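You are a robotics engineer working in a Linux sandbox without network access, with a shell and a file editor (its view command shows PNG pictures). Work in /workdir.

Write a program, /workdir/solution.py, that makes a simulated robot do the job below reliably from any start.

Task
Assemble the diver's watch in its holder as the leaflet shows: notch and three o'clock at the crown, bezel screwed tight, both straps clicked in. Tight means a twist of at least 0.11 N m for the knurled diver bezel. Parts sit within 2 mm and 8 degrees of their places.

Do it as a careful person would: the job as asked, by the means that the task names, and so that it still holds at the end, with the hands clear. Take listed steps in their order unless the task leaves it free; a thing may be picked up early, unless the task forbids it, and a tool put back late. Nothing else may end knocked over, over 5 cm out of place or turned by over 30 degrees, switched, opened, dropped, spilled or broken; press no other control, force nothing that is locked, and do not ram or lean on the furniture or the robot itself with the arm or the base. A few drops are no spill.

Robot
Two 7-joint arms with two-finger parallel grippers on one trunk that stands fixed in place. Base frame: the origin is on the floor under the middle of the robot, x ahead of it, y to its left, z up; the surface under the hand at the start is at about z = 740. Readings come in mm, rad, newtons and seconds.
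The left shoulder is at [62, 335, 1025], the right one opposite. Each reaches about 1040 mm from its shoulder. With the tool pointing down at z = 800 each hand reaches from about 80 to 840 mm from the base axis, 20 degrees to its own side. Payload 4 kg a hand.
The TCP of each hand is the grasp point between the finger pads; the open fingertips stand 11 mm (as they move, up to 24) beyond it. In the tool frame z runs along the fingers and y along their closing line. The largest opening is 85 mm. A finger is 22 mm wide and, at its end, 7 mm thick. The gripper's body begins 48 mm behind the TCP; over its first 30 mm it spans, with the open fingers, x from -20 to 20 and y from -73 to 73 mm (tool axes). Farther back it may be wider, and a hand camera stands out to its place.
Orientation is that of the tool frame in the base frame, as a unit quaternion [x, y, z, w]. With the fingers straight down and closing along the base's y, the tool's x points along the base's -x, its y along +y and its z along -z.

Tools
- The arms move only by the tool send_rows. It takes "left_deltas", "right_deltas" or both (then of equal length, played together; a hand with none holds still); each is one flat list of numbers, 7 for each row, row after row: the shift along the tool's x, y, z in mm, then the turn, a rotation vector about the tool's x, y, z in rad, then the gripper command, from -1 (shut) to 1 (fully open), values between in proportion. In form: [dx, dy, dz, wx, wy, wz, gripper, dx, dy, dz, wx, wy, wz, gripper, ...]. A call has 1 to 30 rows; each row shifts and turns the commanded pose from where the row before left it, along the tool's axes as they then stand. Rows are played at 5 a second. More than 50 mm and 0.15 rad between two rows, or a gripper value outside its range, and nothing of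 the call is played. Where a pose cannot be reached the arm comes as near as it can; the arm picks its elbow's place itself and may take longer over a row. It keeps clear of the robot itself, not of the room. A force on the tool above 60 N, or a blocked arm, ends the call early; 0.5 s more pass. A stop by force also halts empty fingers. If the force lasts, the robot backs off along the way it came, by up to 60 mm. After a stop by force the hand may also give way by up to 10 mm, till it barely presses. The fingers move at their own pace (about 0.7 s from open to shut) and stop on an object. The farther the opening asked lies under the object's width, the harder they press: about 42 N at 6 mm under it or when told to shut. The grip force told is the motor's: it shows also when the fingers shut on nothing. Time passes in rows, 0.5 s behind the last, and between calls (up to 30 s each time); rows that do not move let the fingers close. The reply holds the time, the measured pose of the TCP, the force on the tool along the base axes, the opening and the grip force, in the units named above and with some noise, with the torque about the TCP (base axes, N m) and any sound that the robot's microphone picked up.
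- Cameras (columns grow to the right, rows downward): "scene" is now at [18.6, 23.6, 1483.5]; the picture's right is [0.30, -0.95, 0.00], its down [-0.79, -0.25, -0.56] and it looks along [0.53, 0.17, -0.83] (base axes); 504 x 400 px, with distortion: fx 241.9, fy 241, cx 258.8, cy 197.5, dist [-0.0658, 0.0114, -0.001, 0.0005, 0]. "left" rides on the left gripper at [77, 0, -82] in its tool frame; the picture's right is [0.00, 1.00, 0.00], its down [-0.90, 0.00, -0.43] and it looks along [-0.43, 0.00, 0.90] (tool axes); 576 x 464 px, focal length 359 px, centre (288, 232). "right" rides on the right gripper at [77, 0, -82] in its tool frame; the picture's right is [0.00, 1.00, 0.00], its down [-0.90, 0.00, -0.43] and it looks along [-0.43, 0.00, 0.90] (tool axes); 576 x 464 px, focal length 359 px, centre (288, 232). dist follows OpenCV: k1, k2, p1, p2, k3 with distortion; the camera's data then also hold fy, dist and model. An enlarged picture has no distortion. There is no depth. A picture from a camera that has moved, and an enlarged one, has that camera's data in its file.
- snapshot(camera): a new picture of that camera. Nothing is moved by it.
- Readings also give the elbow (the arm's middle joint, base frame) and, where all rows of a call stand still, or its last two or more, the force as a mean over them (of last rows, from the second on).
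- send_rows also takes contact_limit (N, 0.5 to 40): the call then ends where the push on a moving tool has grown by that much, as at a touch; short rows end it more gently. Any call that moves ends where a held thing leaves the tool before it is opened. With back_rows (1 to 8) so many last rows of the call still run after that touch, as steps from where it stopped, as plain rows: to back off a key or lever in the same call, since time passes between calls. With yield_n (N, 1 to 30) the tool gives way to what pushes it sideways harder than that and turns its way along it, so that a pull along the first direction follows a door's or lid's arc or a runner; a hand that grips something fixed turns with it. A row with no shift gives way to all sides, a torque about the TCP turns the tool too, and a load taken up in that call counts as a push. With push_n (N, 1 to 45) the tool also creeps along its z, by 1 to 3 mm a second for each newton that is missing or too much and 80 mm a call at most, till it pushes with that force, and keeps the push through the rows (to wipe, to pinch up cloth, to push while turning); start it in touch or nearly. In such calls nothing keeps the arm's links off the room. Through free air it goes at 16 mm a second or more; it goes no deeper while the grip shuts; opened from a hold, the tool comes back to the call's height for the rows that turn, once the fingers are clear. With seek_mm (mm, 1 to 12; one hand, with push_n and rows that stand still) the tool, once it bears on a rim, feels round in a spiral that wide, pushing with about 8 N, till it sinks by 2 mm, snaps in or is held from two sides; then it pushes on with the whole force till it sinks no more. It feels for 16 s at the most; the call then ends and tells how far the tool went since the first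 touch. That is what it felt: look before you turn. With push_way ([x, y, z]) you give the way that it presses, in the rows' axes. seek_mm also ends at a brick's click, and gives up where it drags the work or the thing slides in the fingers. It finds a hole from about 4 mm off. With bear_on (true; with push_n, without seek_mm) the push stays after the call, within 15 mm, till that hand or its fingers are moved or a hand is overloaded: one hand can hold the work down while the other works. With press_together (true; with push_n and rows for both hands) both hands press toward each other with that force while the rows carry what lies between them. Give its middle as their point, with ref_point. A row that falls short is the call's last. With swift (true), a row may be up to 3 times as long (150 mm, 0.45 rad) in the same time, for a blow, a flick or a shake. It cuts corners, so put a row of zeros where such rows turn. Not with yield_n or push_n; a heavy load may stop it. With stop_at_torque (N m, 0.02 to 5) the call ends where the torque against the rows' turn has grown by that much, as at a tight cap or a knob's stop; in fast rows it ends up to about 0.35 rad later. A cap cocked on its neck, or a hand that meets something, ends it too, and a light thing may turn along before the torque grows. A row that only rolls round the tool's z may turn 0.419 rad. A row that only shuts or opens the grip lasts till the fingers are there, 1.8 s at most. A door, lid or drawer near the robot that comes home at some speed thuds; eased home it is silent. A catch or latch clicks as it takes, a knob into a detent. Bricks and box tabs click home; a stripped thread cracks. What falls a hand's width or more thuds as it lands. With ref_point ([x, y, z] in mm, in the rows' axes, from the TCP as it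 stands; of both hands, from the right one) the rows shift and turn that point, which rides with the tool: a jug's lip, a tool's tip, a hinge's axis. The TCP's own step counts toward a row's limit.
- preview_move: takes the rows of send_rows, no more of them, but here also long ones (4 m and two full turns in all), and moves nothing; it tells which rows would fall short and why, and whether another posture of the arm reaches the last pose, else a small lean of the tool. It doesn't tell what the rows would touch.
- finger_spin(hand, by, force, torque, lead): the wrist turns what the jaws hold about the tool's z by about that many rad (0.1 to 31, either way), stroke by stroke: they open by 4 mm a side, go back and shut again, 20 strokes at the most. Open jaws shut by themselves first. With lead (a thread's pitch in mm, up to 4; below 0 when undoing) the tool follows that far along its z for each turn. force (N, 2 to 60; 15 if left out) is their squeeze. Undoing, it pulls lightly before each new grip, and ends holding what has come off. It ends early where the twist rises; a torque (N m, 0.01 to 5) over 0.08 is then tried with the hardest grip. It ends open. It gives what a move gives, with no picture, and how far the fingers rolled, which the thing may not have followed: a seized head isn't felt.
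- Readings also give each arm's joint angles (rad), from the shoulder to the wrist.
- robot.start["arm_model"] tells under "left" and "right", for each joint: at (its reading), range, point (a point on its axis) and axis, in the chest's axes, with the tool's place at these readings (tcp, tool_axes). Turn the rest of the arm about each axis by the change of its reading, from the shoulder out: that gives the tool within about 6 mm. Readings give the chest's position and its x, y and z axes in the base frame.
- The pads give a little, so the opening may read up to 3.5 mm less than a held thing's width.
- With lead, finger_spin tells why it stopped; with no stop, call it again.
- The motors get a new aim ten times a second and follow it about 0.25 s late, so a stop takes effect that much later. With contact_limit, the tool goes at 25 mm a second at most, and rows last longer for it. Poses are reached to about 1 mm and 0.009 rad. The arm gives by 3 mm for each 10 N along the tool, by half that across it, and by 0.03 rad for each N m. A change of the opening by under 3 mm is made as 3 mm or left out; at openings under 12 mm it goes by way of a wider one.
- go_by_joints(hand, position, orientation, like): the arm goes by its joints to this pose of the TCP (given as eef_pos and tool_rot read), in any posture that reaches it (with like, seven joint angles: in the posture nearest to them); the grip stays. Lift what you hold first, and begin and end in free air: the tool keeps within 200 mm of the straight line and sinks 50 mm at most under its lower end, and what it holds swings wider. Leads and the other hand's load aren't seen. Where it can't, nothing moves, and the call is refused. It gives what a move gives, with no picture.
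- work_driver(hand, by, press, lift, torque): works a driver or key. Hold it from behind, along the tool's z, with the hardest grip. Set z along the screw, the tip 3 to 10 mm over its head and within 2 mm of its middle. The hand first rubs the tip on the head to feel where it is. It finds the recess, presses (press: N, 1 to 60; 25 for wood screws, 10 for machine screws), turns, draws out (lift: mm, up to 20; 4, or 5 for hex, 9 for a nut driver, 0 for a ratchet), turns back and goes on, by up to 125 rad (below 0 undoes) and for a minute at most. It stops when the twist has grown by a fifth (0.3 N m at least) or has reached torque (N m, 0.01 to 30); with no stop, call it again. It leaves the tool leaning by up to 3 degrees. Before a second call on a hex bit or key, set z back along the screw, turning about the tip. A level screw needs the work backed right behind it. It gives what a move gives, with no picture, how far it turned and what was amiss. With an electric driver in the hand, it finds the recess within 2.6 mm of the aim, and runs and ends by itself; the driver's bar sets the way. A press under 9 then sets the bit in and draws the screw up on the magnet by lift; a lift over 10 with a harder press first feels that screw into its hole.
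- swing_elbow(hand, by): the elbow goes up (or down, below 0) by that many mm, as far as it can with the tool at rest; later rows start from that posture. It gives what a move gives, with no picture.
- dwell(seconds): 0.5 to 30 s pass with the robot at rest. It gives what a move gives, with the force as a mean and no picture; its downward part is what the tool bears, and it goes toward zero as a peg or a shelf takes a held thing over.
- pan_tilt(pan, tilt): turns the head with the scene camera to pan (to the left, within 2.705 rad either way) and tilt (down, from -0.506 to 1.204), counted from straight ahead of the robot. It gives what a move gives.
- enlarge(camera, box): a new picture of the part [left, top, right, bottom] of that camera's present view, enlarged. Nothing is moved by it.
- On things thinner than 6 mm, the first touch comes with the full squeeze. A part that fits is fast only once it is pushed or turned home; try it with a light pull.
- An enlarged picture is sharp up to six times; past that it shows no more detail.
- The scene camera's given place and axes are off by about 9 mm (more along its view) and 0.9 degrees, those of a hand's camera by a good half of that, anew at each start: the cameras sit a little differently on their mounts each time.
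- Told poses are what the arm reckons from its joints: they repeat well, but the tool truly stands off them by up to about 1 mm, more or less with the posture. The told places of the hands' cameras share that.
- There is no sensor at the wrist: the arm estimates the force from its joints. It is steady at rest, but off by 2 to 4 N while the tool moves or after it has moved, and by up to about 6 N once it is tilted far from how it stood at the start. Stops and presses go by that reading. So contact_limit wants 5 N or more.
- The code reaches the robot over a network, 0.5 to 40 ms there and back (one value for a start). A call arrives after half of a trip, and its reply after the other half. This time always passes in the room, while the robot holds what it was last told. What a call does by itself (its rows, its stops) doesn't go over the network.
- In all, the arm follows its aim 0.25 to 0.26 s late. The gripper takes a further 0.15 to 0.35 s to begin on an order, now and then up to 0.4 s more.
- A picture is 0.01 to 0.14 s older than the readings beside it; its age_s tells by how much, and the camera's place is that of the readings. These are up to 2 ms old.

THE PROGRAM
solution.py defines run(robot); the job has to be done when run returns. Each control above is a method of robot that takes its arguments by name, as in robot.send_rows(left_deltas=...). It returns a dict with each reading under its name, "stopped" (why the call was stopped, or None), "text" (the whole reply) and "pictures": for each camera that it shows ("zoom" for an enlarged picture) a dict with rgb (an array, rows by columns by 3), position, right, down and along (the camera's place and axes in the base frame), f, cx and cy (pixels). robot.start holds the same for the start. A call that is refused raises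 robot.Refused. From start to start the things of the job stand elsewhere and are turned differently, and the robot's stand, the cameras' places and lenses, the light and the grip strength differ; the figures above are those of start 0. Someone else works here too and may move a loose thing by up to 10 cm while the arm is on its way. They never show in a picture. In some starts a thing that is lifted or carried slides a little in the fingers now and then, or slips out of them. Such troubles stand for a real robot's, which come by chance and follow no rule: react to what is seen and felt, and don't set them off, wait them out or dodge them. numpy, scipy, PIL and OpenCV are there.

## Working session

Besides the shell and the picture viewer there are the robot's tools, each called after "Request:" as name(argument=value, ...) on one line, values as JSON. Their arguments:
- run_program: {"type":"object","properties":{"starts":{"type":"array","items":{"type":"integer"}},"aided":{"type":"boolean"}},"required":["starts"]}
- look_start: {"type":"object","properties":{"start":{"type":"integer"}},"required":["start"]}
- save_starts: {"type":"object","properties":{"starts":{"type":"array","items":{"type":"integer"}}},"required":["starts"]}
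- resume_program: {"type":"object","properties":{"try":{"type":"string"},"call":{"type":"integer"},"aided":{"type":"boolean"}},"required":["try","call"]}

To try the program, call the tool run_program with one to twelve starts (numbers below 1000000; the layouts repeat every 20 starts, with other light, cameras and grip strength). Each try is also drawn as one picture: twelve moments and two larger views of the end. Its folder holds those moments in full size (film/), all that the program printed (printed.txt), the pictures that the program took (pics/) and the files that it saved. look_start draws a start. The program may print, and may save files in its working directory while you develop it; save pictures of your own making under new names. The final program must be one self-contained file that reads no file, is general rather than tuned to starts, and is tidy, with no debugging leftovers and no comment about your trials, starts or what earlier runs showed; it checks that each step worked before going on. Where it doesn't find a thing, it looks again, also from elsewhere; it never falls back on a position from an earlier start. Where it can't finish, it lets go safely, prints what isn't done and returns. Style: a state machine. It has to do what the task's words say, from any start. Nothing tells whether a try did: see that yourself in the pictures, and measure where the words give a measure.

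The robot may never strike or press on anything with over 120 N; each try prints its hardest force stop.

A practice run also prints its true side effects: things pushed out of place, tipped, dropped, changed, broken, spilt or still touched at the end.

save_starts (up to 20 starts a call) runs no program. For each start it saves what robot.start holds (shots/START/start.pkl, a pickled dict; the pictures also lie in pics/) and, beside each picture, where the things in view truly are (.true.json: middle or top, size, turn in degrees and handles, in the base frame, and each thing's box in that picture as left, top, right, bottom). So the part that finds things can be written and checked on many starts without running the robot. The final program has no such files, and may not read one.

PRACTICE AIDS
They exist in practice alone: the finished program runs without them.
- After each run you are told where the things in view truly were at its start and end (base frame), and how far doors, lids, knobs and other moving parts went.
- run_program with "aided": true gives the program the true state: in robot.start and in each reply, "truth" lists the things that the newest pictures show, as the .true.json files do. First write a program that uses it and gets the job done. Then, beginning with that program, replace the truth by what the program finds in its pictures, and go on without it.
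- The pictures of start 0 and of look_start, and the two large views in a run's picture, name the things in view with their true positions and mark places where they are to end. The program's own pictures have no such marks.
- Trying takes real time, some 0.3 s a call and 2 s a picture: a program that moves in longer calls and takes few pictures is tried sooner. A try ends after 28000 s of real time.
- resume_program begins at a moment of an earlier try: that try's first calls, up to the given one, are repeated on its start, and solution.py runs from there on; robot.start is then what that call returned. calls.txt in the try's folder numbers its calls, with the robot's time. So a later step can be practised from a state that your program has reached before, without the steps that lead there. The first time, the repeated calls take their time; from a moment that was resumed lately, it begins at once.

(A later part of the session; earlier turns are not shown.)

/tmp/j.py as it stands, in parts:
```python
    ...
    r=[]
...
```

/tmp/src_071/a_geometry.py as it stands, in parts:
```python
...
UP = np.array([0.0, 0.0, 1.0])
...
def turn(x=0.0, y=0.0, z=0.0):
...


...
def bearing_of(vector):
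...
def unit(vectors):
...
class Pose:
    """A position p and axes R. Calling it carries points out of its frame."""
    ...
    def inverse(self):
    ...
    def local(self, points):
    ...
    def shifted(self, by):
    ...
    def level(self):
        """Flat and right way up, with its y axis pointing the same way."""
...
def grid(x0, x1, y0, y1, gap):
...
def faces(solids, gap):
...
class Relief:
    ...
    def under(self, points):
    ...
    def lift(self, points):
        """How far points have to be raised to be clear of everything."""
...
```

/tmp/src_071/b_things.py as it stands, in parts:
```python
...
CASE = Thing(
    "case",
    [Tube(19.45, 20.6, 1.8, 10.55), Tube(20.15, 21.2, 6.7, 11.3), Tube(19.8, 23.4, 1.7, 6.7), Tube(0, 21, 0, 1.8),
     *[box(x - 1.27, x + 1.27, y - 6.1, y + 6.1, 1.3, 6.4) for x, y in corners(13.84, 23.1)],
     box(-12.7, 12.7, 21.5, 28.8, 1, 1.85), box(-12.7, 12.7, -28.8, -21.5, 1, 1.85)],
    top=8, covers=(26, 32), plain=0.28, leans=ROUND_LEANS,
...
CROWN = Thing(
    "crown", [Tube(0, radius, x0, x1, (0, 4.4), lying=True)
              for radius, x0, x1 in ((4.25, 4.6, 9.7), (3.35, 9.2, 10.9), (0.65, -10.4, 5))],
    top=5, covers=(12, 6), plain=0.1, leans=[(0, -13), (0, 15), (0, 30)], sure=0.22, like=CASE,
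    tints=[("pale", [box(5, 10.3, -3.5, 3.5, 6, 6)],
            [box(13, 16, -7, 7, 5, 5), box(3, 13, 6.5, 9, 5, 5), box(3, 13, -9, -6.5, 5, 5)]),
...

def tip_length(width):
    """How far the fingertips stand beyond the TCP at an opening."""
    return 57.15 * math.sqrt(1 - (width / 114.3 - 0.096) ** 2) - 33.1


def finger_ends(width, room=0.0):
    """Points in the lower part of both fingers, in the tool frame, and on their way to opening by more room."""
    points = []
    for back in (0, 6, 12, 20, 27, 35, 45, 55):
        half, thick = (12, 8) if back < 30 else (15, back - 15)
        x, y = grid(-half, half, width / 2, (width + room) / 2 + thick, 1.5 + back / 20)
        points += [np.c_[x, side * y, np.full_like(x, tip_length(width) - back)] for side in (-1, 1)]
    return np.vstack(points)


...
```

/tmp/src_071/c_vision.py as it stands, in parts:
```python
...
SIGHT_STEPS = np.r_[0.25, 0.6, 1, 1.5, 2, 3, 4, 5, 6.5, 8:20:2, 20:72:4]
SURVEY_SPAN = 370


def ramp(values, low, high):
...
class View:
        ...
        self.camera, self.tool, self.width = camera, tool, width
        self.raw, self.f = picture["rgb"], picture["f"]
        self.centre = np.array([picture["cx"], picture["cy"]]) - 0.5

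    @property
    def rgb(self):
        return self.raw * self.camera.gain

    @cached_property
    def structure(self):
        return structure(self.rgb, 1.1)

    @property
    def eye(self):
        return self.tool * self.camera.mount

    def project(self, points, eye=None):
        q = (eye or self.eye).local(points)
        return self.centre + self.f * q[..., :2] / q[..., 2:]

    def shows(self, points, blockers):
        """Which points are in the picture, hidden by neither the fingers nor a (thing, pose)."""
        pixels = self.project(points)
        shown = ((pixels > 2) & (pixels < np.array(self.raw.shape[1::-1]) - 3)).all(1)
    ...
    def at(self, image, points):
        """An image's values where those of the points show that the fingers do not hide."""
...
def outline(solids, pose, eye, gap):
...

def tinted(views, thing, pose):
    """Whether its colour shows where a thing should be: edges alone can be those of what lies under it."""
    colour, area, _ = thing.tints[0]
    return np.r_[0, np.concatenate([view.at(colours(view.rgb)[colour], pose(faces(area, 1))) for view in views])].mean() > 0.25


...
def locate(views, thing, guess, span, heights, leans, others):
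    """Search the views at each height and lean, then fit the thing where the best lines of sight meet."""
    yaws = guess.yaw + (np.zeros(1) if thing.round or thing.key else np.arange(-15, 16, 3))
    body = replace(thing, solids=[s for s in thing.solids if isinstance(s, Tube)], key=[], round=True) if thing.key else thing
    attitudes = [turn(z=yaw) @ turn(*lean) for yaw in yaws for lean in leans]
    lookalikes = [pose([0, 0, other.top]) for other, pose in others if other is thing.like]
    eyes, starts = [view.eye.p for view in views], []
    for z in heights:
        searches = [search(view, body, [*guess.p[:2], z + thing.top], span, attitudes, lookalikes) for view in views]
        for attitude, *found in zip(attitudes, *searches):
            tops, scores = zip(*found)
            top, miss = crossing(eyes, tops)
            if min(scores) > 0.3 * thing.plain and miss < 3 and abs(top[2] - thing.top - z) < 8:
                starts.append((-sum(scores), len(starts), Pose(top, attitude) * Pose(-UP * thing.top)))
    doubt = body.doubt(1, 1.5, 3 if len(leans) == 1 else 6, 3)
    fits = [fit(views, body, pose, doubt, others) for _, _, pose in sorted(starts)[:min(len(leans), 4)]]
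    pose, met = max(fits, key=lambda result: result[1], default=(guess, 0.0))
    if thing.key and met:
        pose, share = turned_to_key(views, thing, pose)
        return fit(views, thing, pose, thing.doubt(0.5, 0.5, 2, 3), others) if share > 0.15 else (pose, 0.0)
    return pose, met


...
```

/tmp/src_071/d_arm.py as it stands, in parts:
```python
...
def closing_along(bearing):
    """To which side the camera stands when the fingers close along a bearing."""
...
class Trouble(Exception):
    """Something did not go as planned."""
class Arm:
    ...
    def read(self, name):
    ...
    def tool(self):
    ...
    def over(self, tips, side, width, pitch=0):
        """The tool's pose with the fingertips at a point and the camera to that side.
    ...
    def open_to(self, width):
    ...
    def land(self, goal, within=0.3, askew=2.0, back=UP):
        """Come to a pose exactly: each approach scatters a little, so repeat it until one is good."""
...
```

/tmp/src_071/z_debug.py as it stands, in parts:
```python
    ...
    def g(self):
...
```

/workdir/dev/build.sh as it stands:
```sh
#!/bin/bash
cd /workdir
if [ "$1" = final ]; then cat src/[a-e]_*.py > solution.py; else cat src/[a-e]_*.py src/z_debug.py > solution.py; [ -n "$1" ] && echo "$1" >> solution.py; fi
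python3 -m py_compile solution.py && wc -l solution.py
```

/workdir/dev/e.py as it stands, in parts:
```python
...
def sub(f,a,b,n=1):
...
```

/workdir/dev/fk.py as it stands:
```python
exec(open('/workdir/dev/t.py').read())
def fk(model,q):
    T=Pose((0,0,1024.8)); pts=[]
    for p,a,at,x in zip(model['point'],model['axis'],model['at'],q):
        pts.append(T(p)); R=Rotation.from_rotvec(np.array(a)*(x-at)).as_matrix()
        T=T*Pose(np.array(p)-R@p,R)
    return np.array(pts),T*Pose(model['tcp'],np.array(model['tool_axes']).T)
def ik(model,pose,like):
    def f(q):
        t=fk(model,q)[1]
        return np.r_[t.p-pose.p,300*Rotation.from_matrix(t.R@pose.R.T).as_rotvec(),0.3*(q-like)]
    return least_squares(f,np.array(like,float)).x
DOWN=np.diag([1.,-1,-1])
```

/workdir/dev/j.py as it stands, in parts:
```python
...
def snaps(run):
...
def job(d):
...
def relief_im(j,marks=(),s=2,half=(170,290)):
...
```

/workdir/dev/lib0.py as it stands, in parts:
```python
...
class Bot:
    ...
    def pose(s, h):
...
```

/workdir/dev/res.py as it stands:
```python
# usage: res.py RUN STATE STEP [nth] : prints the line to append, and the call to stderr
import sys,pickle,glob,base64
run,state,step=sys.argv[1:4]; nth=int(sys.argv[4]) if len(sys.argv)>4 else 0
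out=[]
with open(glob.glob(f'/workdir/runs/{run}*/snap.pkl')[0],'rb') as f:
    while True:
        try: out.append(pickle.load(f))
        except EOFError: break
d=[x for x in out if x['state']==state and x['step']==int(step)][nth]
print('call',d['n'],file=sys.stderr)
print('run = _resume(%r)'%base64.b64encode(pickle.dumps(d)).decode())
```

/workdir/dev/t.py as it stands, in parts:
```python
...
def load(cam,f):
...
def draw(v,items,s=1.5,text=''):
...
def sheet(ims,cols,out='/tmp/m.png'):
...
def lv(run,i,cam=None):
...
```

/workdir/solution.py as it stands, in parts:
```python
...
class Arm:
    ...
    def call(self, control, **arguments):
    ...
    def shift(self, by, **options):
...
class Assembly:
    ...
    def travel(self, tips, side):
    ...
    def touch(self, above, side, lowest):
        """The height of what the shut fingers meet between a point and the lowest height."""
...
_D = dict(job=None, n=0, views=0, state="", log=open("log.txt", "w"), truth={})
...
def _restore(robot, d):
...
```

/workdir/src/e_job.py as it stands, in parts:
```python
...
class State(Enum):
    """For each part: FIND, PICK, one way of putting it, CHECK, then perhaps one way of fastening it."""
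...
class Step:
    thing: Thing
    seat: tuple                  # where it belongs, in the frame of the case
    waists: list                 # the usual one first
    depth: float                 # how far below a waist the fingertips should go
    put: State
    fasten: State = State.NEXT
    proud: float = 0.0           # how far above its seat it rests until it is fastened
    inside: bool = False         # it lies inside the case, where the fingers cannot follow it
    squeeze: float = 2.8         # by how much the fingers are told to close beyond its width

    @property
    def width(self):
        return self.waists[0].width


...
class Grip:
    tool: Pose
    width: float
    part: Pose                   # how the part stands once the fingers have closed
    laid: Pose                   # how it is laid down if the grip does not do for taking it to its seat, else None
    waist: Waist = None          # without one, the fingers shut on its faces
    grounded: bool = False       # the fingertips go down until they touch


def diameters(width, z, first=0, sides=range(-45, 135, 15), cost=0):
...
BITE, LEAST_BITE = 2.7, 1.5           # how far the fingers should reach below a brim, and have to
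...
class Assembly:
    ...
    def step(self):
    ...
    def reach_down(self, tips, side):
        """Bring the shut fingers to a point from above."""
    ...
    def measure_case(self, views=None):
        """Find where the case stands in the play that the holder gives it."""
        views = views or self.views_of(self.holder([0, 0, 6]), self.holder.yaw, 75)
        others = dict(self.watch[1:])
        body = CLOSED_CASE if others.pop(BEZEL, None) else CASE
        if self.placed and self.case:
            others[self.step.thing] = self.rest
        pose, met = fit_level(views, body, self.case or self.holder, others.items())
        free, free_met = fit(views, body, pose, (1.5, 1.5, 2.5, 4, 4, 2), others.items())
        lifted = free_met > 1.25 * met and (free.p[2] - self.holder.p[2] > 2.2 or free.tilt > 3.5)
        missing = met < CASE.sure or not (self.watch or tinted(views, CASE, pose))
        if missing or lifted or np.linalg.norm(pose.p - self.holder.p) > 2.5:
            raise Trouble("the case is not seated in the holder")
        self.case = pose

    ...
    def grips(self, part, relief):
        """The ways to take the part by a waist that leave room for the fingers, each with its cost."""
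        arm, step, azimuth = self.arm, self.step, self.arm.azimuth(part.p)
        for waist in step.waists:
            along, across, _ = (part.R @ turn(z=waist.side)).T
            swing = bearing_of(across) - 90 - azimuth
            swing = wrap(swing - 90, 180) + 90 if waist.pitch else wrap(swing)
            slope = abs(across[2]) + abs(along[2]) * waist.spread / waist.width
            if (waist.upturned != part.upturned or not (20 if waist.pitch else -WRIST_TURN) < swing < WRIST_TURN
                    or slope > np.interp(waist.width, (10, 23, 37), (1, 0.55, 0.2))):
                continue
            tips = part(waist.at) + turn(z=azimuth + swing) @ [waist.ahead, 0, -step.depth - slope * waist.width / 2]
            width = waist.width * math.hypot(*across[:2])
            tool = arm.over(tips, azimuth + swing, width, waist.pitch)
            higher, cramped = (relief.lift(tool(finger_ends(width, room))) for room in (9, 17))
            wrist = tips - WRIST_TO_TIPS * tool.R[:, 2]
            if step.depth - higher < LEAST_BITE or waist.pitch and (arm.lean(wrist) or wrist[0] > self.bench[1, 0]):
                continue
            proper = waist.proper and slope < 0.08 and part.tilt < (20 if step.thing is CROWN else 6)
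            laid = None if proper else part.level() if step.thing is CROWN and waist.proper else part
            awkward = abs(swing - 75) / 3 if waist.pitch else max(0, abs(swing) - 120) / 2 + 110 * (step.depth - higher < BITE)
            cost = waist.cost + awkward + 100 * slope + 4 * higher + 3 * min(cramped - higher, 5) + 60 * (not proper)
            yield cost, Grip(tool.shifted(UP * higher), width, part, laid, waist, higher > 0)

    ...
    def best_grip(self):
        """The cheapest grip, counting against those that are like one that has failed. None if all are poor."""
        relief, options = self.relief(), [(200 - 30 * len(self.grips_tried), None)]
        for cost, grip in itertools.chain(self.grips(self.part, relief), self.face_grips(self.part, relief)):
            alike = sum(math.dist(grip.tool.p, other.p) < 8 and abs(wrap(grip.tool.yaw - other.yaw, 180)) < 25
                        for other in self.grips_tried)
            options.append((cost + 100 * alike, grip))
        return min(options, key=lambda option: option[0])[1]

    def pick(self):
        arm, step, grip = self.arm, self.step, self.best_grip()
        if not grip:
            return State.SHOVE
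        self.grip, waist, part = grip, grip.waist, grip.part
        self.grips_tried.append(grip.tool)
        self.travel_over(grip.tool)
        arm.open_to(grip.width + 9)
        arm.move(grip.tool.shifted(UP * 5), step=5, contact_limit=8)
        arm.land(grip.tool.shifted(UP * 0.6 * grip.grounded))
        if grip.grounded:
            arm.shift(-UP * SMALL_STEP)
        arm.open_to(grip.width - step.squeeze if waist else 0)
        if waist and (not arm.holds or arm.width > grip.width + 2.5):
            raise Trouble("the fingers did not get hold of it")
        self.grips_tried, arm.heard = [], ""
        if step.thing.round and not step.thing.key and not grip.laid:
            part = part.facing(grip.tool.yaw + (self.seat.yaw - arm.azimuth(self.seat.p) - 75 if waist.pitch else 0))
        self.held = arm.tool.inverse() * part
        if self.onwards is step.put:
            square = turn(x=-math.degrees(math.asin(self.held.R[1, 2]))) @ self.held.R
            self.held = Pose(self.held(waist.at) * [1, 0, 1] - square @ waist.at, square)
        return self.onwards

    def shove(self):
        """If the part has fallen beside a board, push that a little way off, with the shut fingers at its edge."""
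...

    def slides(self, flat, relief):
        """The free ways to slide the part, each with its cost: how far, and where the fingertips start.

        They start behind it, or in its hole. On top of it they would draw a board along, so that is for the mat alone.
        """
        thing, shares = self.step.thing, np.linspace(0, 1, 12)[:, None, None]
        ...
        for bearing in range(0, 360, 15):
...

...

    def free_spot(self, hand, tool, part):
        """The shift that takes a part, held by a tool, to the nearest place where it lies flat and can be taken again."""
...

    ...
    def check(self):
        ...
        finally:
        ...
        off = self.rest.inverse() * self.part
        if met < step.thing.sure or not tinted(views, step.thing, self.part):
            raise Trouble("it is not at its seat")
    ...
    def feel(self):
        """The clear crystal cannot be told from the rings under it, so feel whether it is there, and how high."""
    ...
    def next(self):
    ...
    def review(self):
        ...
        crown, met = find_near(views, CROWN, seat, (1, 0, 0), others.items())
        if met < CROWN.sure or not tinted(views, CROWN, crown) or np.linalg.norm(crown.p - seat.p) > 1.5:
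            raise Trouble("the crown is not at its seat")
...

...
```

```bash
cd /workdir; awk '/^DRAG/{n++} n==1&&/^DRAG/,/^FIND/' runs/073_start141/log.txt | cut -c1-120 | head -16; awk '/^DRAG/{n++} n==1&&/^DRAG/,/^FIND/' runs/073_start144/log.txt | cut -c1-120 | head -16; grep -l "^DRAG" runs/*/log.txt | while read f; do echo -n "$f: "; grep "^DRAG" $f | awk '{print $2}' | sort | uniq -c | tr '\n' ' '; echo; done | tail -22
```

```text
DRAG short strap  call 563 t 785 cpu 187 w 85.2/0.0 
      . 564 tips [43.6  17.95 34.83] b 79.8 F [-1.  -0.8 -0.1] Mz 0.08 w 85.2 0.1
      . 565 tips [48.6  -1.13 34.83] b 47.4 F [ 2.  -0.1 -1.9] Mz -0.03 w 85.2 0.3
      . 566 tips [ 54.32 -19.79  34.63] b 14.9 F [ 1.4 -0.6 -1.1] Mz -0.05 w 85.2 0.0
      . 567 tips [ 54.32 -19.86  21.3 ] b 14.9 F [ 1.3  -0.56 -1.16] Mz -0.05 w 0.0 23.8
      . 568 tips [ 54.12 -19.36  -4.4 ] b 14.9 F [-0.   0.1  1.2] Mz 0.17 w 0.0 24.5
      . 569 tips [ 54.12 -19.36  -4.2 ] b 14.9 F [0.17 0.05 1.31] Mz 0.16 w 0.0 24.0
      . 570 tips [ 54.02 -19.56  -6.5 ] b 14.9 F [ 1.32 -0.35  1.59] Mz 0.17 w 0.0 23.9
      . 571 tips [ 53.92 -19.76  -8.6 ] b 14.9 F [ 1.82 -0.28  0.55] Mz 0.14 w 0.0 23.4
      . 572 tips [ 54.12 -19.76 -11.5 ] b 14.9 F [ 1.78 -0.1   0.91] Mz 0.12 w 0.0 23.8
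      . 573 tips [ 53.92 -19.76 -13.6 ] b 14.9 F [ 2.5  -0.04  0.4 ] Mz 0.16 w 0.0 23.6
      . 574 tips [ 54.22 -19.36 -15.6 ] b 14.9 F [ 2.54 -0.6   1.55] Mz 0.17 w 0.0 23.9
      . 575 tips [ 54.22 -19.76 -18.2 ] b 14.9 F [ 2.04 -0.82  0.2 ] Mz 0.12 w 0.0 24.0
      . 576 tips [ 54.12 -19.66 -20.3 ] b 14.9 F [ 0.98 -1.49 -1.27] Mz 0.19 w 0.0 23.8
      . 577 tips [ 54.32 -19.46 -22.6 ] b 14.9 F [-0.34 -1.05 -0.58] Mz 0.11 w 0.0 24.0
      . 578 tips [ 54.22 -19.46 -24.1 ] b 14.9 F [ 0.14 -0.91  2.16] Mz 0.09 w 0.0 23.9
DRAG long strap  call 735 t 1268 cpu 522 w 85.2/0.0 
      . 736 tips [ 46.24 -53.7   34.23] b 118.4 F [-0.2  0.3  0.3] Mz -0.08 w 85.2 0.1
      . 737 tips [ 63.29 -25.41  33.53] b 150.2 F [-0.5 -0.4  0.5] Mz 0.11 w 85.2 0.2
      . 738 tips [ 63.28 -25.39  20.3 ] b 150.2 F [-0.57 -0.44  0.6 ] Mz 0.11 w 0.0 21.4
      . 739 tips [ 62.68 -25.99  -9.2 ] b 150.2 F [0.2 0.6 1.9] Mz 0.12 w 0.0 21.2
      . 740 tips [ 62.68 -25.99  -9.  ] b 150.2 F [0.13 0.65 1.92] Mz 0.14 w 0.0 21.4
      . 741 tips [ 62.78 -25.89 -10.8 ] b 150.2 F [-0.18  0.72  0.67] Mz 0.04 w 0.0 21.6
      . 742 tips [ 62.68 -26.09 -13.5 ] b 150.2 F [-0.14  0.05  1.01] Mz 0.04 w 0.0 21.2
      . 743 tips [ 62.78 -26.09 -15.8 ] b 150.2 F [0.45 0.21 1.17] Mz 0.05 w 0.0 21.3
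      . 744 tips [ 62.78 -26.19 -17.8 ] b 150.2 F [-0.04  0.58  1.47] Mz 0.13 w 0.0 22.1
      . 745 tips [ 62.78 -25.69 -20.7 ] b 150.2 F [0.26 0.32 0.92] Mz 0.16 w 0.0 21.2
      . 746 tips [ 62.88 -25.79 -22.6 ] b 150.2 F [-0.96  0.5   0.79] Mz 0.17 w 0.0 21.5
      . 747 tips [ 63.08 -25.69 -23.9 ] b 150.2 F [-1.07  0.58  2.8 ] Mz 0.15 w 0.0 20.7
      . 748 tips [ 63.08 -25.69 -23.9 ] b 150.2 F [-1.58 -0.71  7.39] Mz 0.16 w 0.0 21.2
      . 749 tips [ 62.88 -25.99 -23.4 ] b 150.2 F [1.5 0.5 0.7] Mz 0.07 w 0.0 21.5
    land 1 [-0.3   0.48 -0.3 ] yaw 0.26 F [ 0.5 -1.5  0.7]
runs/062_start128/log.txt:      11 crown 
runs/062_start129/log.txt:       7 crown 
runs/064_start142/log.txt:       1 crystal      11 short 
runs/064_start143/log.txt:      10 short 
runs/064_start144/log.txt:       8 dial 
runs/064_start145/log.txt:      10 crystal 
runs/064_start147/log.txt:      10 long 
runs/065_start143/log.txt:      13 short 
runs/065_start147/log.txt:       2 short 
runs/065_start150/log.txt:      11 short 
runs/067_start205/log.txt:       2 crown 
runs/068_start151/log.txt:       1 short 
runs/068_start152/log.txt:      13 short 
runs/068_start154/log.txt:       4 crown 
runs/073_start141/log.txt:      10 long       1 short 
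runs/073_start144/log.txt:       3 long 
runs/073_start148/log.txt:      11 short 
```

```bash
cd /workdir; dev/build.sh "$(python3 dev/res.py 073_start141 PICK 8 1)"; cat >> solution.py <<'E'
def run(robot):
    j = _restore(robot, _D["snap"]); a = j.arm; h = j.holder
    def truth(tag):
        r = a.call("snapshot", camera="left")
        print(tag, [(t["centre"], t["yaw"], t["tilt"]) for t in r.get("truth", []) if "long diver" in t["name"]], "tips", a.tips, "F", a.force)
        return np.array([t["centre"] for t in r.get("truth", []) if "long diver" in t["name"]][0], float)
    j.travel(j.part.p, 0); c = truth("start")
    for way, side, off in (((0, -20, 0), 90, (0, 0, 0)), ((0, 15, 0), 0, (0, 0, 0)), ((-20, 0, 0), 90, (0, 0, 0)), ((0, -20, 0), 0, (-30, 0, 0))):
        p = c + off
        met = j.touch([p[0], p[1], p[2] + 10], side, p[2] - 6)
        truth("touched")
        a.shift(np.array(way, float), step=4, may_stop=True, contact_limit=20)
        truth("dragged %s" % (way,))
        j.travel(c, 0); c = truth("up")
E
```

```text
2134 solution.pycall 790
```

Request:
resume_program(try="runs/073_start141", call=790, aided=true)

```text
start 141: the program ran to its end; ended at 1336 s after 67 calls; force stops 0; side effects: none; picture: runs/075_start141/film.png
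truly, at the start (base frame, mm): steel diver case middle [662.0, 267.0, 765.0], turned -86.0 degrees; notched casing ring middle [619.0, 338.0, 761.0], turned -86.0 degrees; blue dial movement middle [569.0, 261.0, 763.0], turned -86.0 degrees; stemmed diver crown middle [619.0, 17.0, 763.0], turned -86.0 degrees; orange dial ring middle [509.0, 331.0, 760.0], turned -86.0 degrees; thick diver crystal middle [480.0, 254.0, 761.0], turned -86.0 degrees; knurled diver bezel middle [624.0, -61.0, 763.0], turned -86.0 degrees; short diver strap middle [482.0, 2.0, 762.0], turned -86.0 degrees; long diver strap middle [484.0, -70.0, 761.0], turned -86.0 degrees; strap parts board middle [527.0, -31.0, 752.0], turned -86.0 degrees; clock battery middle [457.0, -227.0, 761.0], turned -90.0 degrees; case parts board middle [572.0, 297.0, 750.0], turned -86.0 degrees; rubber shaft washer middle [457.0, -305.0, 760.0], turned -90.0 degrees; washer board middle [457.0, -315.0, 750.0], turned -90.0 degrees; brass shaft washer middle [457.0, -360.0, 760.0], turned -90.0 degrees; blue dial pan middle [620.0, -330.0, 760.0], turned -90.0 degrees
truly, at the end (base frame, mm): steel diver case middle [571.0, 155.0, 770.0], turned -90.0 degrees; blue dial movement middle [571.0, 155.0, 769.0], turned -90.0 degrees; stemmed diver crown middle [571.0, 134.0, 768.0], turned -93.0 degrees; orange dial ring middle [571.0, 155.0, 773.0], turned -91.0 degrees; thick diver crystal middle [571.0, 155.0, 775.0], turned -91.0 degrees; knurled diver bezel middle [571.0, 155.0, 775.0], turned -115.0 degrees; long diver strap middle [490.0, 120.0, 746.0], turned -97.0 degrees; strap parts board middle [527.0, -31.0, 752.0], turned -86.0 degrees; case parts board middle [572.0, 297.0, 750.0],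 turned -86.0 degrees; knurled shaft nut middle [457.0, -415.0, 762.0], turned -90.0 degrees; brass shaft washer middle [457.0, -360.0, 760.0], turned -90.0 degrees; rubber shaft washer middle [457.0, -305.0, 760.0], turned -90.0 degrees; washer board middle [457.0, -315.0, 750.0], turned -90.0 degrees; clock battery middle [457.0, -227.0, 761.0], turned -90.0 degrees; blue dial pan middle [620.0, -330.0, 760.0], turned -90.0 degrees; wooden clock case middle [629.0, -515.0, 751.0], turned -90.0 degrees
start [([490.0, 123.0, 746.0], -91.0, 4)] tips [489.38 122.32 798.24] F [-1.3 -1.7 -2. ]
touched [([490.0, 122.0, 746.0], -91.0, 4)] tips [489.73 122.47 747.11] F [-2.4   0.51  4.83]
dragged (0, -20, 0) [([490.0, 120.0, 748.0], -93.0, 36)] tips [489.4  102.53 745.01] F [-0.5 -2.6  0.7]
up [([490.0, 122.0, 746.0], -95.0, 4)] tips [489.88 122.22 798.64] F [ 0.7 -1.5 -0.8]
touched [([490.0, 122.0, 746.0], -95.0, 4)] tips [489.45 121.25 747.81] F [-0.44 -0.49  5.55]
dragged (0, 15, 0) [([490.0, 123.0, 747.0], -96.0, 11)] tips [489.65 134.85 747.41] F [-1.  -3.7  3. ]
up [([490.0, 123.0, 746.0], -95.0, 4)] tips [489.3  121.96 793.46] F [-1.8 -0.8 -0.8]
touched [([490.0, 123.0, 746.0], -95.0, 4)] tips [489.8  122.93 747.41] F [-2.65 -0.72  5.85]
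dragged (-20, 0, 0) [([490.0, 123.0, 746.0], -95.0, 4)] tips [470.33 123.   746.01] F [ 1.  -1.2 -0.2]
up [([490.0, 123.0, 746.0], -95.0, 4)] tips [489.3  122.42 798.24] F [-0.4 -1.  -0.8]
touched [([490.0, 123.0, 746.0], -95.0, 4)] tips [459.94 122.8  745.51] F [-0.64 -1.24  6.27]
dragged (0, -20, 0) [([490.0, 120.0, 746.0], -97.0, 8)] tips [459.5  103.05 742.01] F [-1.7 -0.1 -2.3]
up [([490.0, 120.0, 746.0], -97.0, 8)] tips [489.37 123.   795.36] F [-0.5 -1.8 -1. ]
```

```bash
cd /workdir; cat /tmp/q.py; cat > /tmp/g0.py <<'E'
exec(open('/workdir/dev/j.py').read())
res={}
for r in sorted(glob.glob('/workdir/runs/06[67]_*')+glob.glob('/workdir/runs/071_*')):
    run=r.split('/')[-1]
    for d in snaps(run):
        if d['state']=='PICK':
            j=job(d); g=j.best_grip(); res[run,d['n'],j.step.thing.name]=g and (tuple(np.round(g.tool.p,1)),round(g.tool.yaw),g.grounded)
pickle.dump(res,open(sys.argv[1],'wb'))
E
python3 /tmp/g0.py /tmp/g_old.pkl
python3 - <<'E'
exec(open('dev/e.py').read())
sub('b_things.py','''    for back in (0, 6, 12, 20, 27, 35, 45, 55):
        half, thick = (12, 8) if back < 30 else (15, back - 15)
''','''    for back, half, thick in FINGER:
''')
sub('b_things.py','''def tip_length(width):''','''# A finger, a little oversize: how far back from its end it has what half width and what thickness.
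FINGER = [(0, 12, 7.5), *[(back, 12, 14.3) for back in (4.5, 12, 20, 27)], (35, 15, 20), (45, 15, 30), (55, 15, 40)]


def tip_length(width):''')
sub('b_things.py','''        x, y = grid(-half, half, width / 2, (width + room) / 2 + thick, 1.5 + back / 20)
''','''        x, y = grid(-half - 0.5, half + 0.5, width / 2, (width + room) / 2 + thick + 0.5, 1.5 + back / 20)
''')
E
python3 /tmp/g0.py /tmp/g_new.pkl; python3 - <<'E'
import pickle
a,b=(pickle.load(open('/tmp/g_%s.pkl'%k,'rb')) for k in ('old','new'))
print(len(a))
for k in a:
    if a[k]!=b[k]: print(k,str(a[k]).replace('np.float64',''),str(b[k]).replace('np.float64',''))
E
```

```text
exec(open('/workdir/dev/j.py').read())
class Stop(Exception): pass
for run in sys.argv[1:]:
  seen=[]
  for d in [s for s in snaps(run) if s['state']=='PICK']:
    j=job(d)
    if any(math.dist(j.part.p,q)<3 for q in seen): continue
    seen.append(j.part.p); t=time.time(); g=j.best_grip(); loc=j.holder.inverse()*j.part
    if abs(loc.p[2]+5)<.01 and g and g.waist is j.step.waists[0]: continue
    msg=f"{run[-3:]} {j.step.thing.name} {ps(loc)}"
    if g: print(msg,'FACE' if not g.waist else (g.waist.at[1],g.waist.side,g.waist.pitch),'aside' if g.laid else '','w %.0f'%g.width, '' if g.waist else 'tilts %.0f %.0f'%(g.part.tilt,g.laid.tilt)); continue
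    def rd(tips,side): print(msg,'SHOVE at',j.holder.local(tips),'side %.0f'%side); raise Stop
    def tc(above,side,low): print(msg,'DRAG from',j.holder.local(above)-j.holder.local(j.part.p),'side %.0f'%side,end=' '); return -1e3
    def sh(way,**k): print('way',way@j.holder.R,'%.1fs'%(time.time()-t)); raise Stop
    j.reach_down=rd; j.touch=tc; j.arm.shift=sh; j.arm.land=lambda *a,**k:0
    try: j.shove(); j.drag()
    except Stop: pass
    except Trouble as e: print(msg,e)
283
('067_start213', 322, 'bezel') (((563.9), (36.1), (771.8)), -110, False) (((563.9), (36.1), (771.8)), -140, False)
```

```bash
cd /workdir; python3 - <<'E'
exec(open('dev/e.py').read())
s=open('src/e_job.py').read()
a=s.index('    def slides(self'); b=s.index('    def free_spot(self')
s=s[:a]+'''    def pushes(self, flat, relief):
        """The free ways to push the part, from behind or by its hole: their cost, the way, and where the tips start."""
        thing, shares = self.step.thing, np.linspace(0, 1, 12)[:, None, None]
        body = flat(np.r_[faces(thing.solids, 2), [(0, y * thing.covers[1], 0) for y in (-1, 1)]])
        edges = outline(thing.solids, self.part, UP, 2)[0]
        hollow, slender = all(getattr(solid, "inner", 0) for solid in thing.solids), thing.reach > 3 * min(thing.covers)
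        for bearing in flat.yaw + np.arange(0, 360, 90 if slender else 15):
            along, across, _ = turn(z=bearing).T
            behind = flat.p - along * (((flat.p - body) @ along).max() + (11 if thing.height < 4.5 else 17))
            starts = [flat.p] * hollow + [behind + aside * across for aside in (0, 5, -5, 9, -9)]
            for way in along * np.arange(20, 120, 12)[:, None]:
                steps = relief.under(body + shares * way) - flat.p[2]
                if np.diff((steps > 2).sum(1)).max() > 1:
                    break
                for rank, (x, y, _) in enumerate(starts):
                    tips = self.arm.over([x, y, relief.ground], closing_along(bearing), 0)(finger_ends(0, 2))
                    start = np.array([x, y, relief.ground + relief.lift(tips + shares * way)])
                    away = np.linalg.norm((edges - start)[:, :2], axis=1)
                    if start[2] + LEAST_BITE < edges[away < away.min() + 4, 2].max():
                        yield 3 * rank + np.linalg.norm(way) + 50 * np.abs(steps).mean(), way, start
                        break

    def drag(self):
        """Slide a part that is hemmed in to where the fingers have room."""
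        arm, thing, relief = self.arm, self.step.thing, self.relief()
        heights = outline(thing.solids, self.part, UP, 3)[0][:, 2]
        flat = Pose([*self.part.p[:2], max(heights.min(), relief.ground)], self.part.level().R)
        for _, way, start in sorted(self.pushes(flat, relief), key=lambda push: push[0]):
            goal, side = flat.shifted(way - 7 * unit(way)), closing_along(bearing_of(way))
            goal.p[2] = relief.under(goal.p)
            if self.tries[State.DRAG] < 6 and any(cost < 110 for cost, _ in self.grips(goal, relief)):
                self.reach_down([*start[:2], heights.max() + 5], side)
                arm.feel(-UP, arm.tips[2] - start[2] + 2, 5)
                if arm.tips[2] > start[2] + LEAST_BITE:
                    raise Trouble("the fingers do not get down beside it")
                arm.land(arm.over([*start[:2], max(arm.tips[2], start[2] - 0.5) + 0.8], side, 0), within=1)
                arm.shift(way, step=4, may_stop=True, contact_limit=20)
                self.places[thing], self.grips_tried = [goal, self.part.level()], []
                return State.FIND
        self.places[thing].pop(0)
        raise Trouble("there is no room for the fingers")

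'''+s[b:]
open('src/e_job.py','w').write(s)
sub('c_vision.py','''def tinted(views, thing, pose):
    """Whether its colour shows where a thing should be: edges alone can be those of what lies under it."""
    colour, area, _ = thing.tints[0]
    return np.r_[0, np.concatenate([view.at(colours(view.rgb)[colour], pose(faces(area, 1))) for view in views])].mean() > 0.25
''','''def tint(views, thing, pose):
    """How much of its colour shows where a thing should be: edges alone can be those of other things."""
    shares = [view.at(view.colours[colour], pose(faces(area, 1))) for colour, area, _ in thing.tints[:1] for view in views]
    return np.concatenate([[0], *shares]).mean()
''')
sub('c_vision.py','''    @property
    def eye(self):
        return self.tool * self.camera.mount
''','''    @cached_property
    def colours(self):
        return colours(self.rgb)

    @property
    def eye(self):
        return self.tool * self.camera.mount
''')
sub('c_vision.py','''    pose, met = max(fits, key=lambda result: result[1], default=(guess, 0.0))
''','''    pose, met = max(fits, key=lambda result: result[1] * (1 + tint(views, body, result[0])), default=(guess, 0.0))
''')
sub('c_vision.py','SURVEY_SPAN = 370\n','SURVEY_SPAN = 370\nLEAST_TINT = 0.25\n')
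sub('e_job.py','missing = met < CASE.sure or not (self.watch or tinted(views, CASE, pose))','missing = met < CASE.sure or not self.watch and tint(views, CASE, pose) < LEAST_TINT')
sub('e_job.py','or not tinted(views, step.thing, self.part):','or tint(views, step.thing, self.part) < LEAST_TINT:')
sub('e_job.py','or not tinted(views, CROWN, crown) or','or tint(views, CROWN, crown) < LEAST_TINT or')
E
grep -n tinted src/*; cat > /tmp/q.py <<'E'
exec(open('/workdir/dev/j.py').read())
class Stop(Exception): pass
for run in sys.argv[1:]:
  seen=[]
  for d in [s for s in snaps(run) if s['state']=='PICK']:
    j=job(d)
    if any(math.dist(j.part.p,q)<3 for q in seen): continue
    seen.append(j.part.p); t=time.time(); g=j.best_grip(); loc=j.holder.inverse()*j.part
    if abs(loc.p[2]+5)<.01 and g and g.waist is j.step.waists[0]: continue
    msg=f"{run[-3:]} {j.step.thing.name} {np.round(loc.p)} y{loc.yaw:.0f} t{loc.tilt:.0f}"
    if g:
        if not ONLYDRAG: print(msg,'FACE' if not g.waist else (g.waist.at[1],g.waist.side,g.waist.pitch),'aside' if g.laid else '','w %.0f'%g.width)
        continue
    def rd(tips,side):
        global at; at=np.round(j.holder.local(tips)-loc.p)
    def sh(way,**k): print(msg,'SHOVE' if k['contact_limit']==15 else 'DRAG from',at,'way',np.round(way@j.holder.R),'%.1fs'%(time.time()-t)); raise Stop
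    j.reach_down=rd; j.arm.shift=sh; j.arm.land=j.arm.feel=lambda *a,**k:0
    j.arm.reading=dict(j.arm.reading,left_eef_pos=[0,0,0])
    try: j.shove(); j.drag()
    except Stop: pass
    except Trouble as e: print(msg,e,'%.1fs'%(time.time()-t))
E
sed -i '1a ONLYDRAG=True' /tmp/q.py; python3 /tmp/q.py 073_start141 073_start144 073_start148 073_start153 068_start151 068_start152 067_start205 065_start147 065_start150 065_start143 064_start142 064_start143 064_start144 064_start145 064_start147 2>&1 | tail -50
```

```text
141 short strap [ 39.  37. -18.] y22 t22 there is no room for the fingers 0.1s
141 long strap [ 33. -81. -20.] y-2 t4 DRAG from [11. 70. 13.] way [ -1. -20.   0.] 0.2s
141 long strap [ 15. -80.  -6.] y-179 t21 there is no room for the fingers 0.2s
141 long strap [ 16. -82.  -3.] y-179 t21 there is no room for the fingers 0.2s
141 long strap [ 17. -80.  -2.] y-179 t21 there is no room for the fingers 0.2s
141 long strap [ 14. -82.  -9.] y-179 t21 there is no room for the fingers 0.2s
144 long strap [ 31. -82. -21.] y-4 t3 DRAG from [14. 69. 12.] way [ -1. -20.   0.] 0.2s
148 short strap [27. 55. -5.] y14 t0 DRAG from [ 19. -55.   9.] way [-8. 31.  0.] 0.2s
148 short strap [ 32.  34. -15.] y13 t0 DRAG from [ 18. -55.   9.] way [-10.  43.   0.] 0.2s
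148 short strap [ 36.  19. -15.] y-163 t0 there is no room for the fingers 0.2s
148 short strap [ 28.  47. -17.] y14 t5 DRAG from [ 18. -55.  10.] way [-8. 31.  0.] 0.2s
153 short strap [ 34.  66. -21.] y-3 t5 there is no room for the fingers 0.2s
153 long strap [ 61. -73. -19.] y8 t10 SHOVE [40. 87.  0.] way [ 31. -11.   0.] 0.1s
151 short strap [ 39.  21. -14.] y11 t6 DRAG from [-11.  57.  11.] way [ 11. -55.   0.] 0.2s
152 short strap [113.  -1.  -5.] y-24 t0 there is no room for the fingers 0.3s
205 crown [-0. 21.  4.] y12 t29 DRAG from [  5. -22.  14.] way [-7. 31.  0.] 0.6s
205 crown [10.  6.  3.] y27 t18 there is no room for the fingers 0.7s
147 short strap [ 52.  18. -16.] y11 t24 SHOVE [-39. 101.  -3.] way [31. 10.  0.] 0.1s
147 short strap [ 68.  26. -17.] y1 t18 SHOVE [-17.  63.  -2.] way [32.  7.  0.] 0.1s
147 short strap [ 59.  44. -24.] y20 t0 SHOVE [-13.  69.   5.] way [32.  7.  0.] 0.1s
147 short strap [ 50.  49. -24.] y20 t0 SHOVE [-5. 64.  5.] way [32.  7.  0.] 0.1s
143 short strap [ 66.  -0. -16.] y-4 t24 SHOVE [-21. -65.  -3.] way [32. -7.  0.] 0.1s
143 short strap [ 83.  -7. -18.] y3 t20 SHOVE [-12. -63.  -1.] way [33. -4.  0.] 0.1s
143 short strap [137.   7. -24.] y-5 t0 SHOVE [-50.  42.   5.] way [33. -4.  0.] 0.1s
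143 short strap [131.  11. -24.] y-5 t0 SHOVE [-44.  46.   5.] way [33. -4.  0.] 0.1s
142 short strap [ 30.  46. -13.] y16 t15 SHOVE [ 27. -99.  -6.] way [32.  9.  0.] 0.1s
142 short strap [ 17.  83. -18.] y-1 t16 SHOVE [  40. -136.   -1.] way [32.  9.  0.] 0.1s
142 short strap [ 18.  68. -20.] y0 t6 SHOVE [  39. -121.    1.] way [32.  9.  0.] 0.1s
143 short strap [ 57.  -2. -16.] y-25 t5 SHOVE [-12. -64.  -3.] way [32. -7.  0.] 0.1s
143 short strap [ 56.   4. -17.] y-24 t4 SHOVE [-10. -63.  -2.] way [32. -7.  0.] 0.1s
143 short strap [ 59.   5. -21.] y-17 t16 SHOVE [-12. -64.   2.] way [32. -7.  0.] 0.1s
145 crystal [-23. -54. -16.] y5 t25 SHOVE [ -1. -42.  -3.] way [-33.  -3.   0.] 0.1s
145 crystal [-26. -76. -28.] y5 t20 SHOVE [-12. 131.   9.] way [-33.  -3.   0.] 0.1s
147 long strap [ 73. -57. -18.] y14 t22 SHOVE [-38. 107.  -1.] way [31. 10.  0.] 0.1s
147 long strap [ 77. -72. -29.] y16 t15 SHOVE [-28.  77.  10.] way [31. 10.  0.] 0.1s
```

```bash
cd /workdir; cat > /tmp/r.py <<'E'
exec(open('/workdir/dev/j.py').read())
ims=[]
for a in sys.argv[1:]:
    run,x,y=a.split(',')
    S=snaps(run)
    for k,d in enumerate(S):
        if d['state']=='PICK':
            j=job(d); loc=j.holder.inverse()*j.part
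            if math.dist(loc.p[:2],(float(x),float(y)))<1.5: break
    fits=[]
    with open(glob.glob(f'/workdir/runs/{run}*/fits.pkl')[0],'rb') as f:
        while True:
            try: fits.append(pickle.load(f))
            except EOFError: break
    f=min((f for f in fits if f[-1]=='FIND' and j.step.thing.name==f[0]),key=lambda f:math.dist(f[2][0],j.part.p))
    v=lv(run,f[1][-1]); ims.append(cv2.resize(draw(v,[(j.step.thing,j.part)],1,run[-3:]),(400,322)))
    r=relief_im(j,[(outline(j.step.thing.solids,j.part,UP*1e4,1.5)[0],(255,255,255))],2,(130,160))
    ims.append(cv2.resize(r,(400,322)))
sheet(ims,4)
E
python3 /tmp/r.py 073_start141,39,37 073_start153,34,66 073_start148,36,19 073_start153,61,-73
```

```text
(no output)
```

View /tmp/m.png

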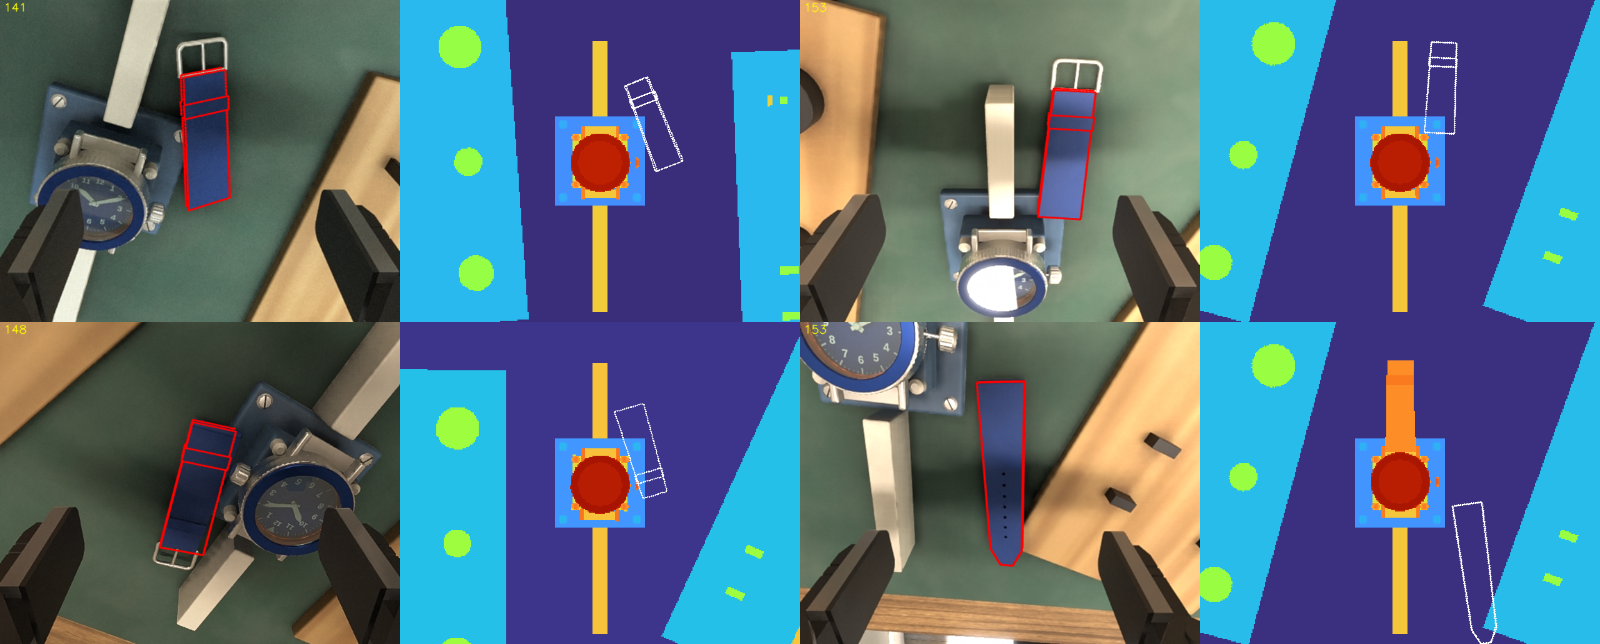

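```bash
cd /workdir; python3 - <<'E'
exec(open('dev/e.py').read())
sub('e_job.py','for aside in (0, 5, -5, 9, -9)]','for aside in (0, 5, -5, 9, -9, 15, -15)]')
sub('e_job.py','''    grounded: bool = False       # the fingertips go down until they touch
''','''    grounded: bool = False       # the fingertips go down until they touch
    room: float = 9.0            # by how much wider the fingers are open on their way down
''')
sub('e_job.py','''        for waist in step.waists:
            along, across, _ = (part.R @ turn(z=waist.side)).T''','''        for waist, room in itertools.product(step.waists, (9, 4)):
            along, across, _ = (part.R @ turn(z=waist.side)).T''')
sub('e_job.py','''(relief.lift(tool(finger_ends(width, room))) for room in (9, 17))''','''(relief.lift(tool(finger_ends(width, opening))) for opening in (room, 17))''')
sub('e_job.py','''            cost = waist.cost + awkward + 100 * slope + 4 * higher + 3 * min(cramped - higher, 5) + 60 * (not proper)
            yield cost, Grip(tool.shifted(UP * higher), width, part, laid, waist, higher > 0)''','''            tight = 4 * higher + 3 * min(cramped - higher, 5) + 4 * (9 - room)
            cost = waist.cost + awkward + tight + 100 * slope + 60 * (not proper)
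            yield cost, Grip(tool.shifted(UP * higher), width, part, laid, waist, higher > 0, room)''')
sub('e_job.py','arm.open_to(grip.width + 9)','arm.open_to(grip.width + grip.room)')
sub('e_job.py','''        relief, options = self.relief(), [(200 - 30 * len(self.grips_tried), None)]''','''        relief, options = self.relief(), [(200 - 30 * len(self.grips_tried) + 50 * self.tries[State.DRAG], None)]''')
E
sed -i 's/^ONLYDRAG=True/ONLYDRAG=False/' /tmp/q.py;  python3 /tmp/q.py 073_start141 073_start144 073_start148 073_start153 2>&1 | tail -50;  python3 /tmp/g0.py /tmp/g_new.pkl; python3 - <<'E'
import pickle
a,b=(pickle.load(open('/tmp/g_%s.pkl'%k,'rb')) for k in ('old','new'))
for k in a:
    if a[k]!=b[k]: print(k,str(a[k]).replace('np.float64',''),str(b[k]).replace('np.float64',''))
E
```

```text
141 short strap [ 39.  37. -18.] y22 t22 there is no room for the fingers 0.2s
141 short strap [ 44.  52. -24.] y13 t0 (12, 90, 0.0)  w 22
141 short strap [ 72.  81. -24.] y21 t0 (12, 90, 0.0)  w 22
141 short strap [ 47.  76. -24.] y8 t0 (-14, 90, 0.0)  w 23
141 long strap [ 33. -81. -20.] y-2 t4 DRAG from [11. 70. 13.] way [ -1. -20.   0.] 0.2s
141 long strap [  5. -80.   5.] y2 t12 (38.25, 90, 0.0) aside w 23
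141 long strap [ 38. -88. -20.] y2 t4 (-32, 90, 0.0)  w 21
141 long strap [ 23. -82. -10.] y-96 t90 FACE aside w 10
141 long strap [ 15. -80.  -6.] y-179 t21 there is no room for the fingers 0.2s
141 long strap [ 16. -82.  -3.] y-179 t21 there is no room for the fingers 0.2s
141 long strap [ 17. -80.  -2.] y-179 t21 there is no room for the fingers 0.2s
141 long strap [ 14. -82.  -9.] y-179 t21 there is no room for the fingers 0.2s
144 long strap [134. -63. -15.] y9 t0 (38.25, 90, 0.0)  w 23
144 long strap [ 55. -71. -24.] y3 t0 (24, 90, 0.0)  w 23
144 long strap [ 31. -82. -21.] y-4 t3 DRAG from [14. 69. 12.] way [ -1. -20.   0.] 0.2s
144 long strap [ 28. -83. -20.] y-1 t4 (-52, 90, 0.0) aside w 20
144 long strap [ 35. -86. -20.] y-1 t4 (38.25, 90, 0.0)  w 23
148 short strap [27. 55. -5.] y14 t0 DRAG from [ 19. -55.   9.] way [-8. 31.  0.] 0.3s
148 short strap [ 32.  34. -15.] y13 t0 DRAG from [ 18. -55.   9.] way [-10.  43.   0.] 0.3s
148 short strap [ 36.  19. -15.] y-163 t0 there is no room for the fingers 0.2s
148 short strap [ 28.  47. -17.] y14 t5 DRAG from [ 18. -55.  10.] way [-8. 31.  0.] 0.2s
153 short strap [ 45.  26. -20.] y2 t19 (24, 90, 0.0) aside w 19
153 short strap [ 45.  79. -24.] y4 t0 (-25.5, 90, 0.0)  w 23
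153 short strap [ 34.  66. -21.] y-3 t5 (12, 90, 0.0)  w 22
153 short strap [ 24.  67. -20.] y-2 t6 (47, 90, 0.0) aside w 22
153 short strap [ 37.  78. -21.] y-2 t6 (-14, 90, 0.0) aside w 23
153 short strap [ 37.  81. -24.] y-2 t0 (-2, 90, 0.0)  w 22
153 long strap [113. -74.  -9.] y-12 t36 FACE aside w 35
153 long strap [169. -65. -15.] y-12 t0 (-4, 90, 0.0)  w 22
153 long strap [ 61. -73. -19.] y8 t10 (24, 90, 0.0) aside w 23
153 long strap [ 57. -87. -18.] y9 t10 (38.25, 90, 0.0) aside w 23
('067_start213', 322, 'bezel') (((563.9), (36.1), (771.8)), -110, False) (((563.9), (36.1), (771.8)), -140, False)
```

```bash
cd /workdir; python3 - <<'E'
exec(open('dev/e.py').read())
s=open('src/e_job.py').read()
a=s.index('    def drag(self'); b=s.index('    def free_spot(self')
s=s[:a]+'''    def drag(self):
        """Push a part that is hemmed in to where the fingers have room, or at least to somewhere else."""
        arm, thing, relief = self.arm, self.step.thing, self.relief()
        heights = outline(thing.solids, self.part, UP, 3)[0][:, 2]
        flat = Pose([*self.part.p[:2], max(heights.min(), relief.ground)], self.part.level().R)
        pushes = sorted(self.pushes(flat, relief), key=lambda push: push[0])
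        if not pushes or self.tries[State.DRAG] > 7:
            self.places[thing].pop(0)
            raise Trouble("there is no room for the fingers")
        good = (push for push in pushes if any(cost < 110 for cost, _ in self.grips(push[-1], relief)))
        _, start, way, goal = next(good, pushes[(self.tries[State.DRAG] - 1) % len(pushes)])
        side = closing_along(bearing_of(way))
        self.reach_down([*start[:2], heights.max() + 5], side)
        arm.feel(-UP, arm.tips[2] - start[2] + 2, 5)
        if arm.tips[2] > start[2] + LEAST_BITE:
            raise Trouble("the fingers do not get down beside it")
        arm.land(arm.over([*start[:2], max(arm.tips[2], start[2] - 0.5) + 0.8], side, 0), within=1)
        arm.shift(way, step=4, may_stop=True, contact_limit=20)
        self.places[thing], self.grips_tried = [goal, self.part.level()], []
        return State.FIND

'''+s[b:]
open('src/e_job.py','w').write(s)
sub('e_job.py','''        """The free ways to push the part, from behind or by its hole: their cost, the way, and where the tips start."""''','''        """The free ways to push the part, from behind or by its hole: cost, the tips' start and way, the part's goal."""''')
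sub('e_job.py','''                for rank, (x, y, _) in enumerate(starts):''','''                goal = flat.shifted(way - 7 * along)
                goal.p[2] = relief.under(goal.p)
                for rank, (x, y, _) in enumerate(starts):''')
sub('e_job.py','''np.abs(steps).mean(), way, start
''','''np.abs(steps).mean(), start, way, goal
''')
E
sed -i 's/^ONLYDRAG=False/ONLYDRAG=True/' /tmp/q.py;  python3 /tmp/q.py 073_start141 073_start148 067_start205 062_start128 068_start154 2>&1 | tail; dev/build.sh "_stress(drops=3, only=(7,8))"
```

```text
141 long strap [ 14. -82.  -9.] y-179 t21 there is no room for the fingers 0.2s
148 short strap [27. 55. -5.] y14 t0 DRAG from [ 19. -55.   9.] way [-8. 31.  0.] 0.3s
148 short strap [ 32.  34. -15.] y13 t0 DRAG from [ 18. -55.   9.] way [-10.  43.   0.] 0.3s
148 short strap [ 36.  19. -15.] y-163 t0 DRAG from [ 17. -56.   9.] way [-6. 19.  0.] 0.2s
148 short strap [ 28.  47. -17.] y14 t5 DRAG from [ 18. -55.  10.] way [-8. 31.  0.] 0.2s
205 crown [-0. 21.  4.] y12 t29 DRAG from [  5. -22.  14.] way [-7. 31.  0.] 0.9s
205 crown [10.  6.  3.] y27 t18 there is no room for the fingers 1.1s
154 crown [ 4. 28.  2.] y-1 t0 DRAG from [-17.  15.  14.] way [32. -0.  0.] 0.6s
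154 crown [ 2. 29. -5.] y-1 t0 DRAG from [28. 14. 14.] way [-44.   1.   0.] 0.7s
154 crown [-49.  -8. -24.] y-69 t0 SHOVE [ 2. 62.  5.] way [-33.  -2.   0.] 0.1s
2150 solution.py
```

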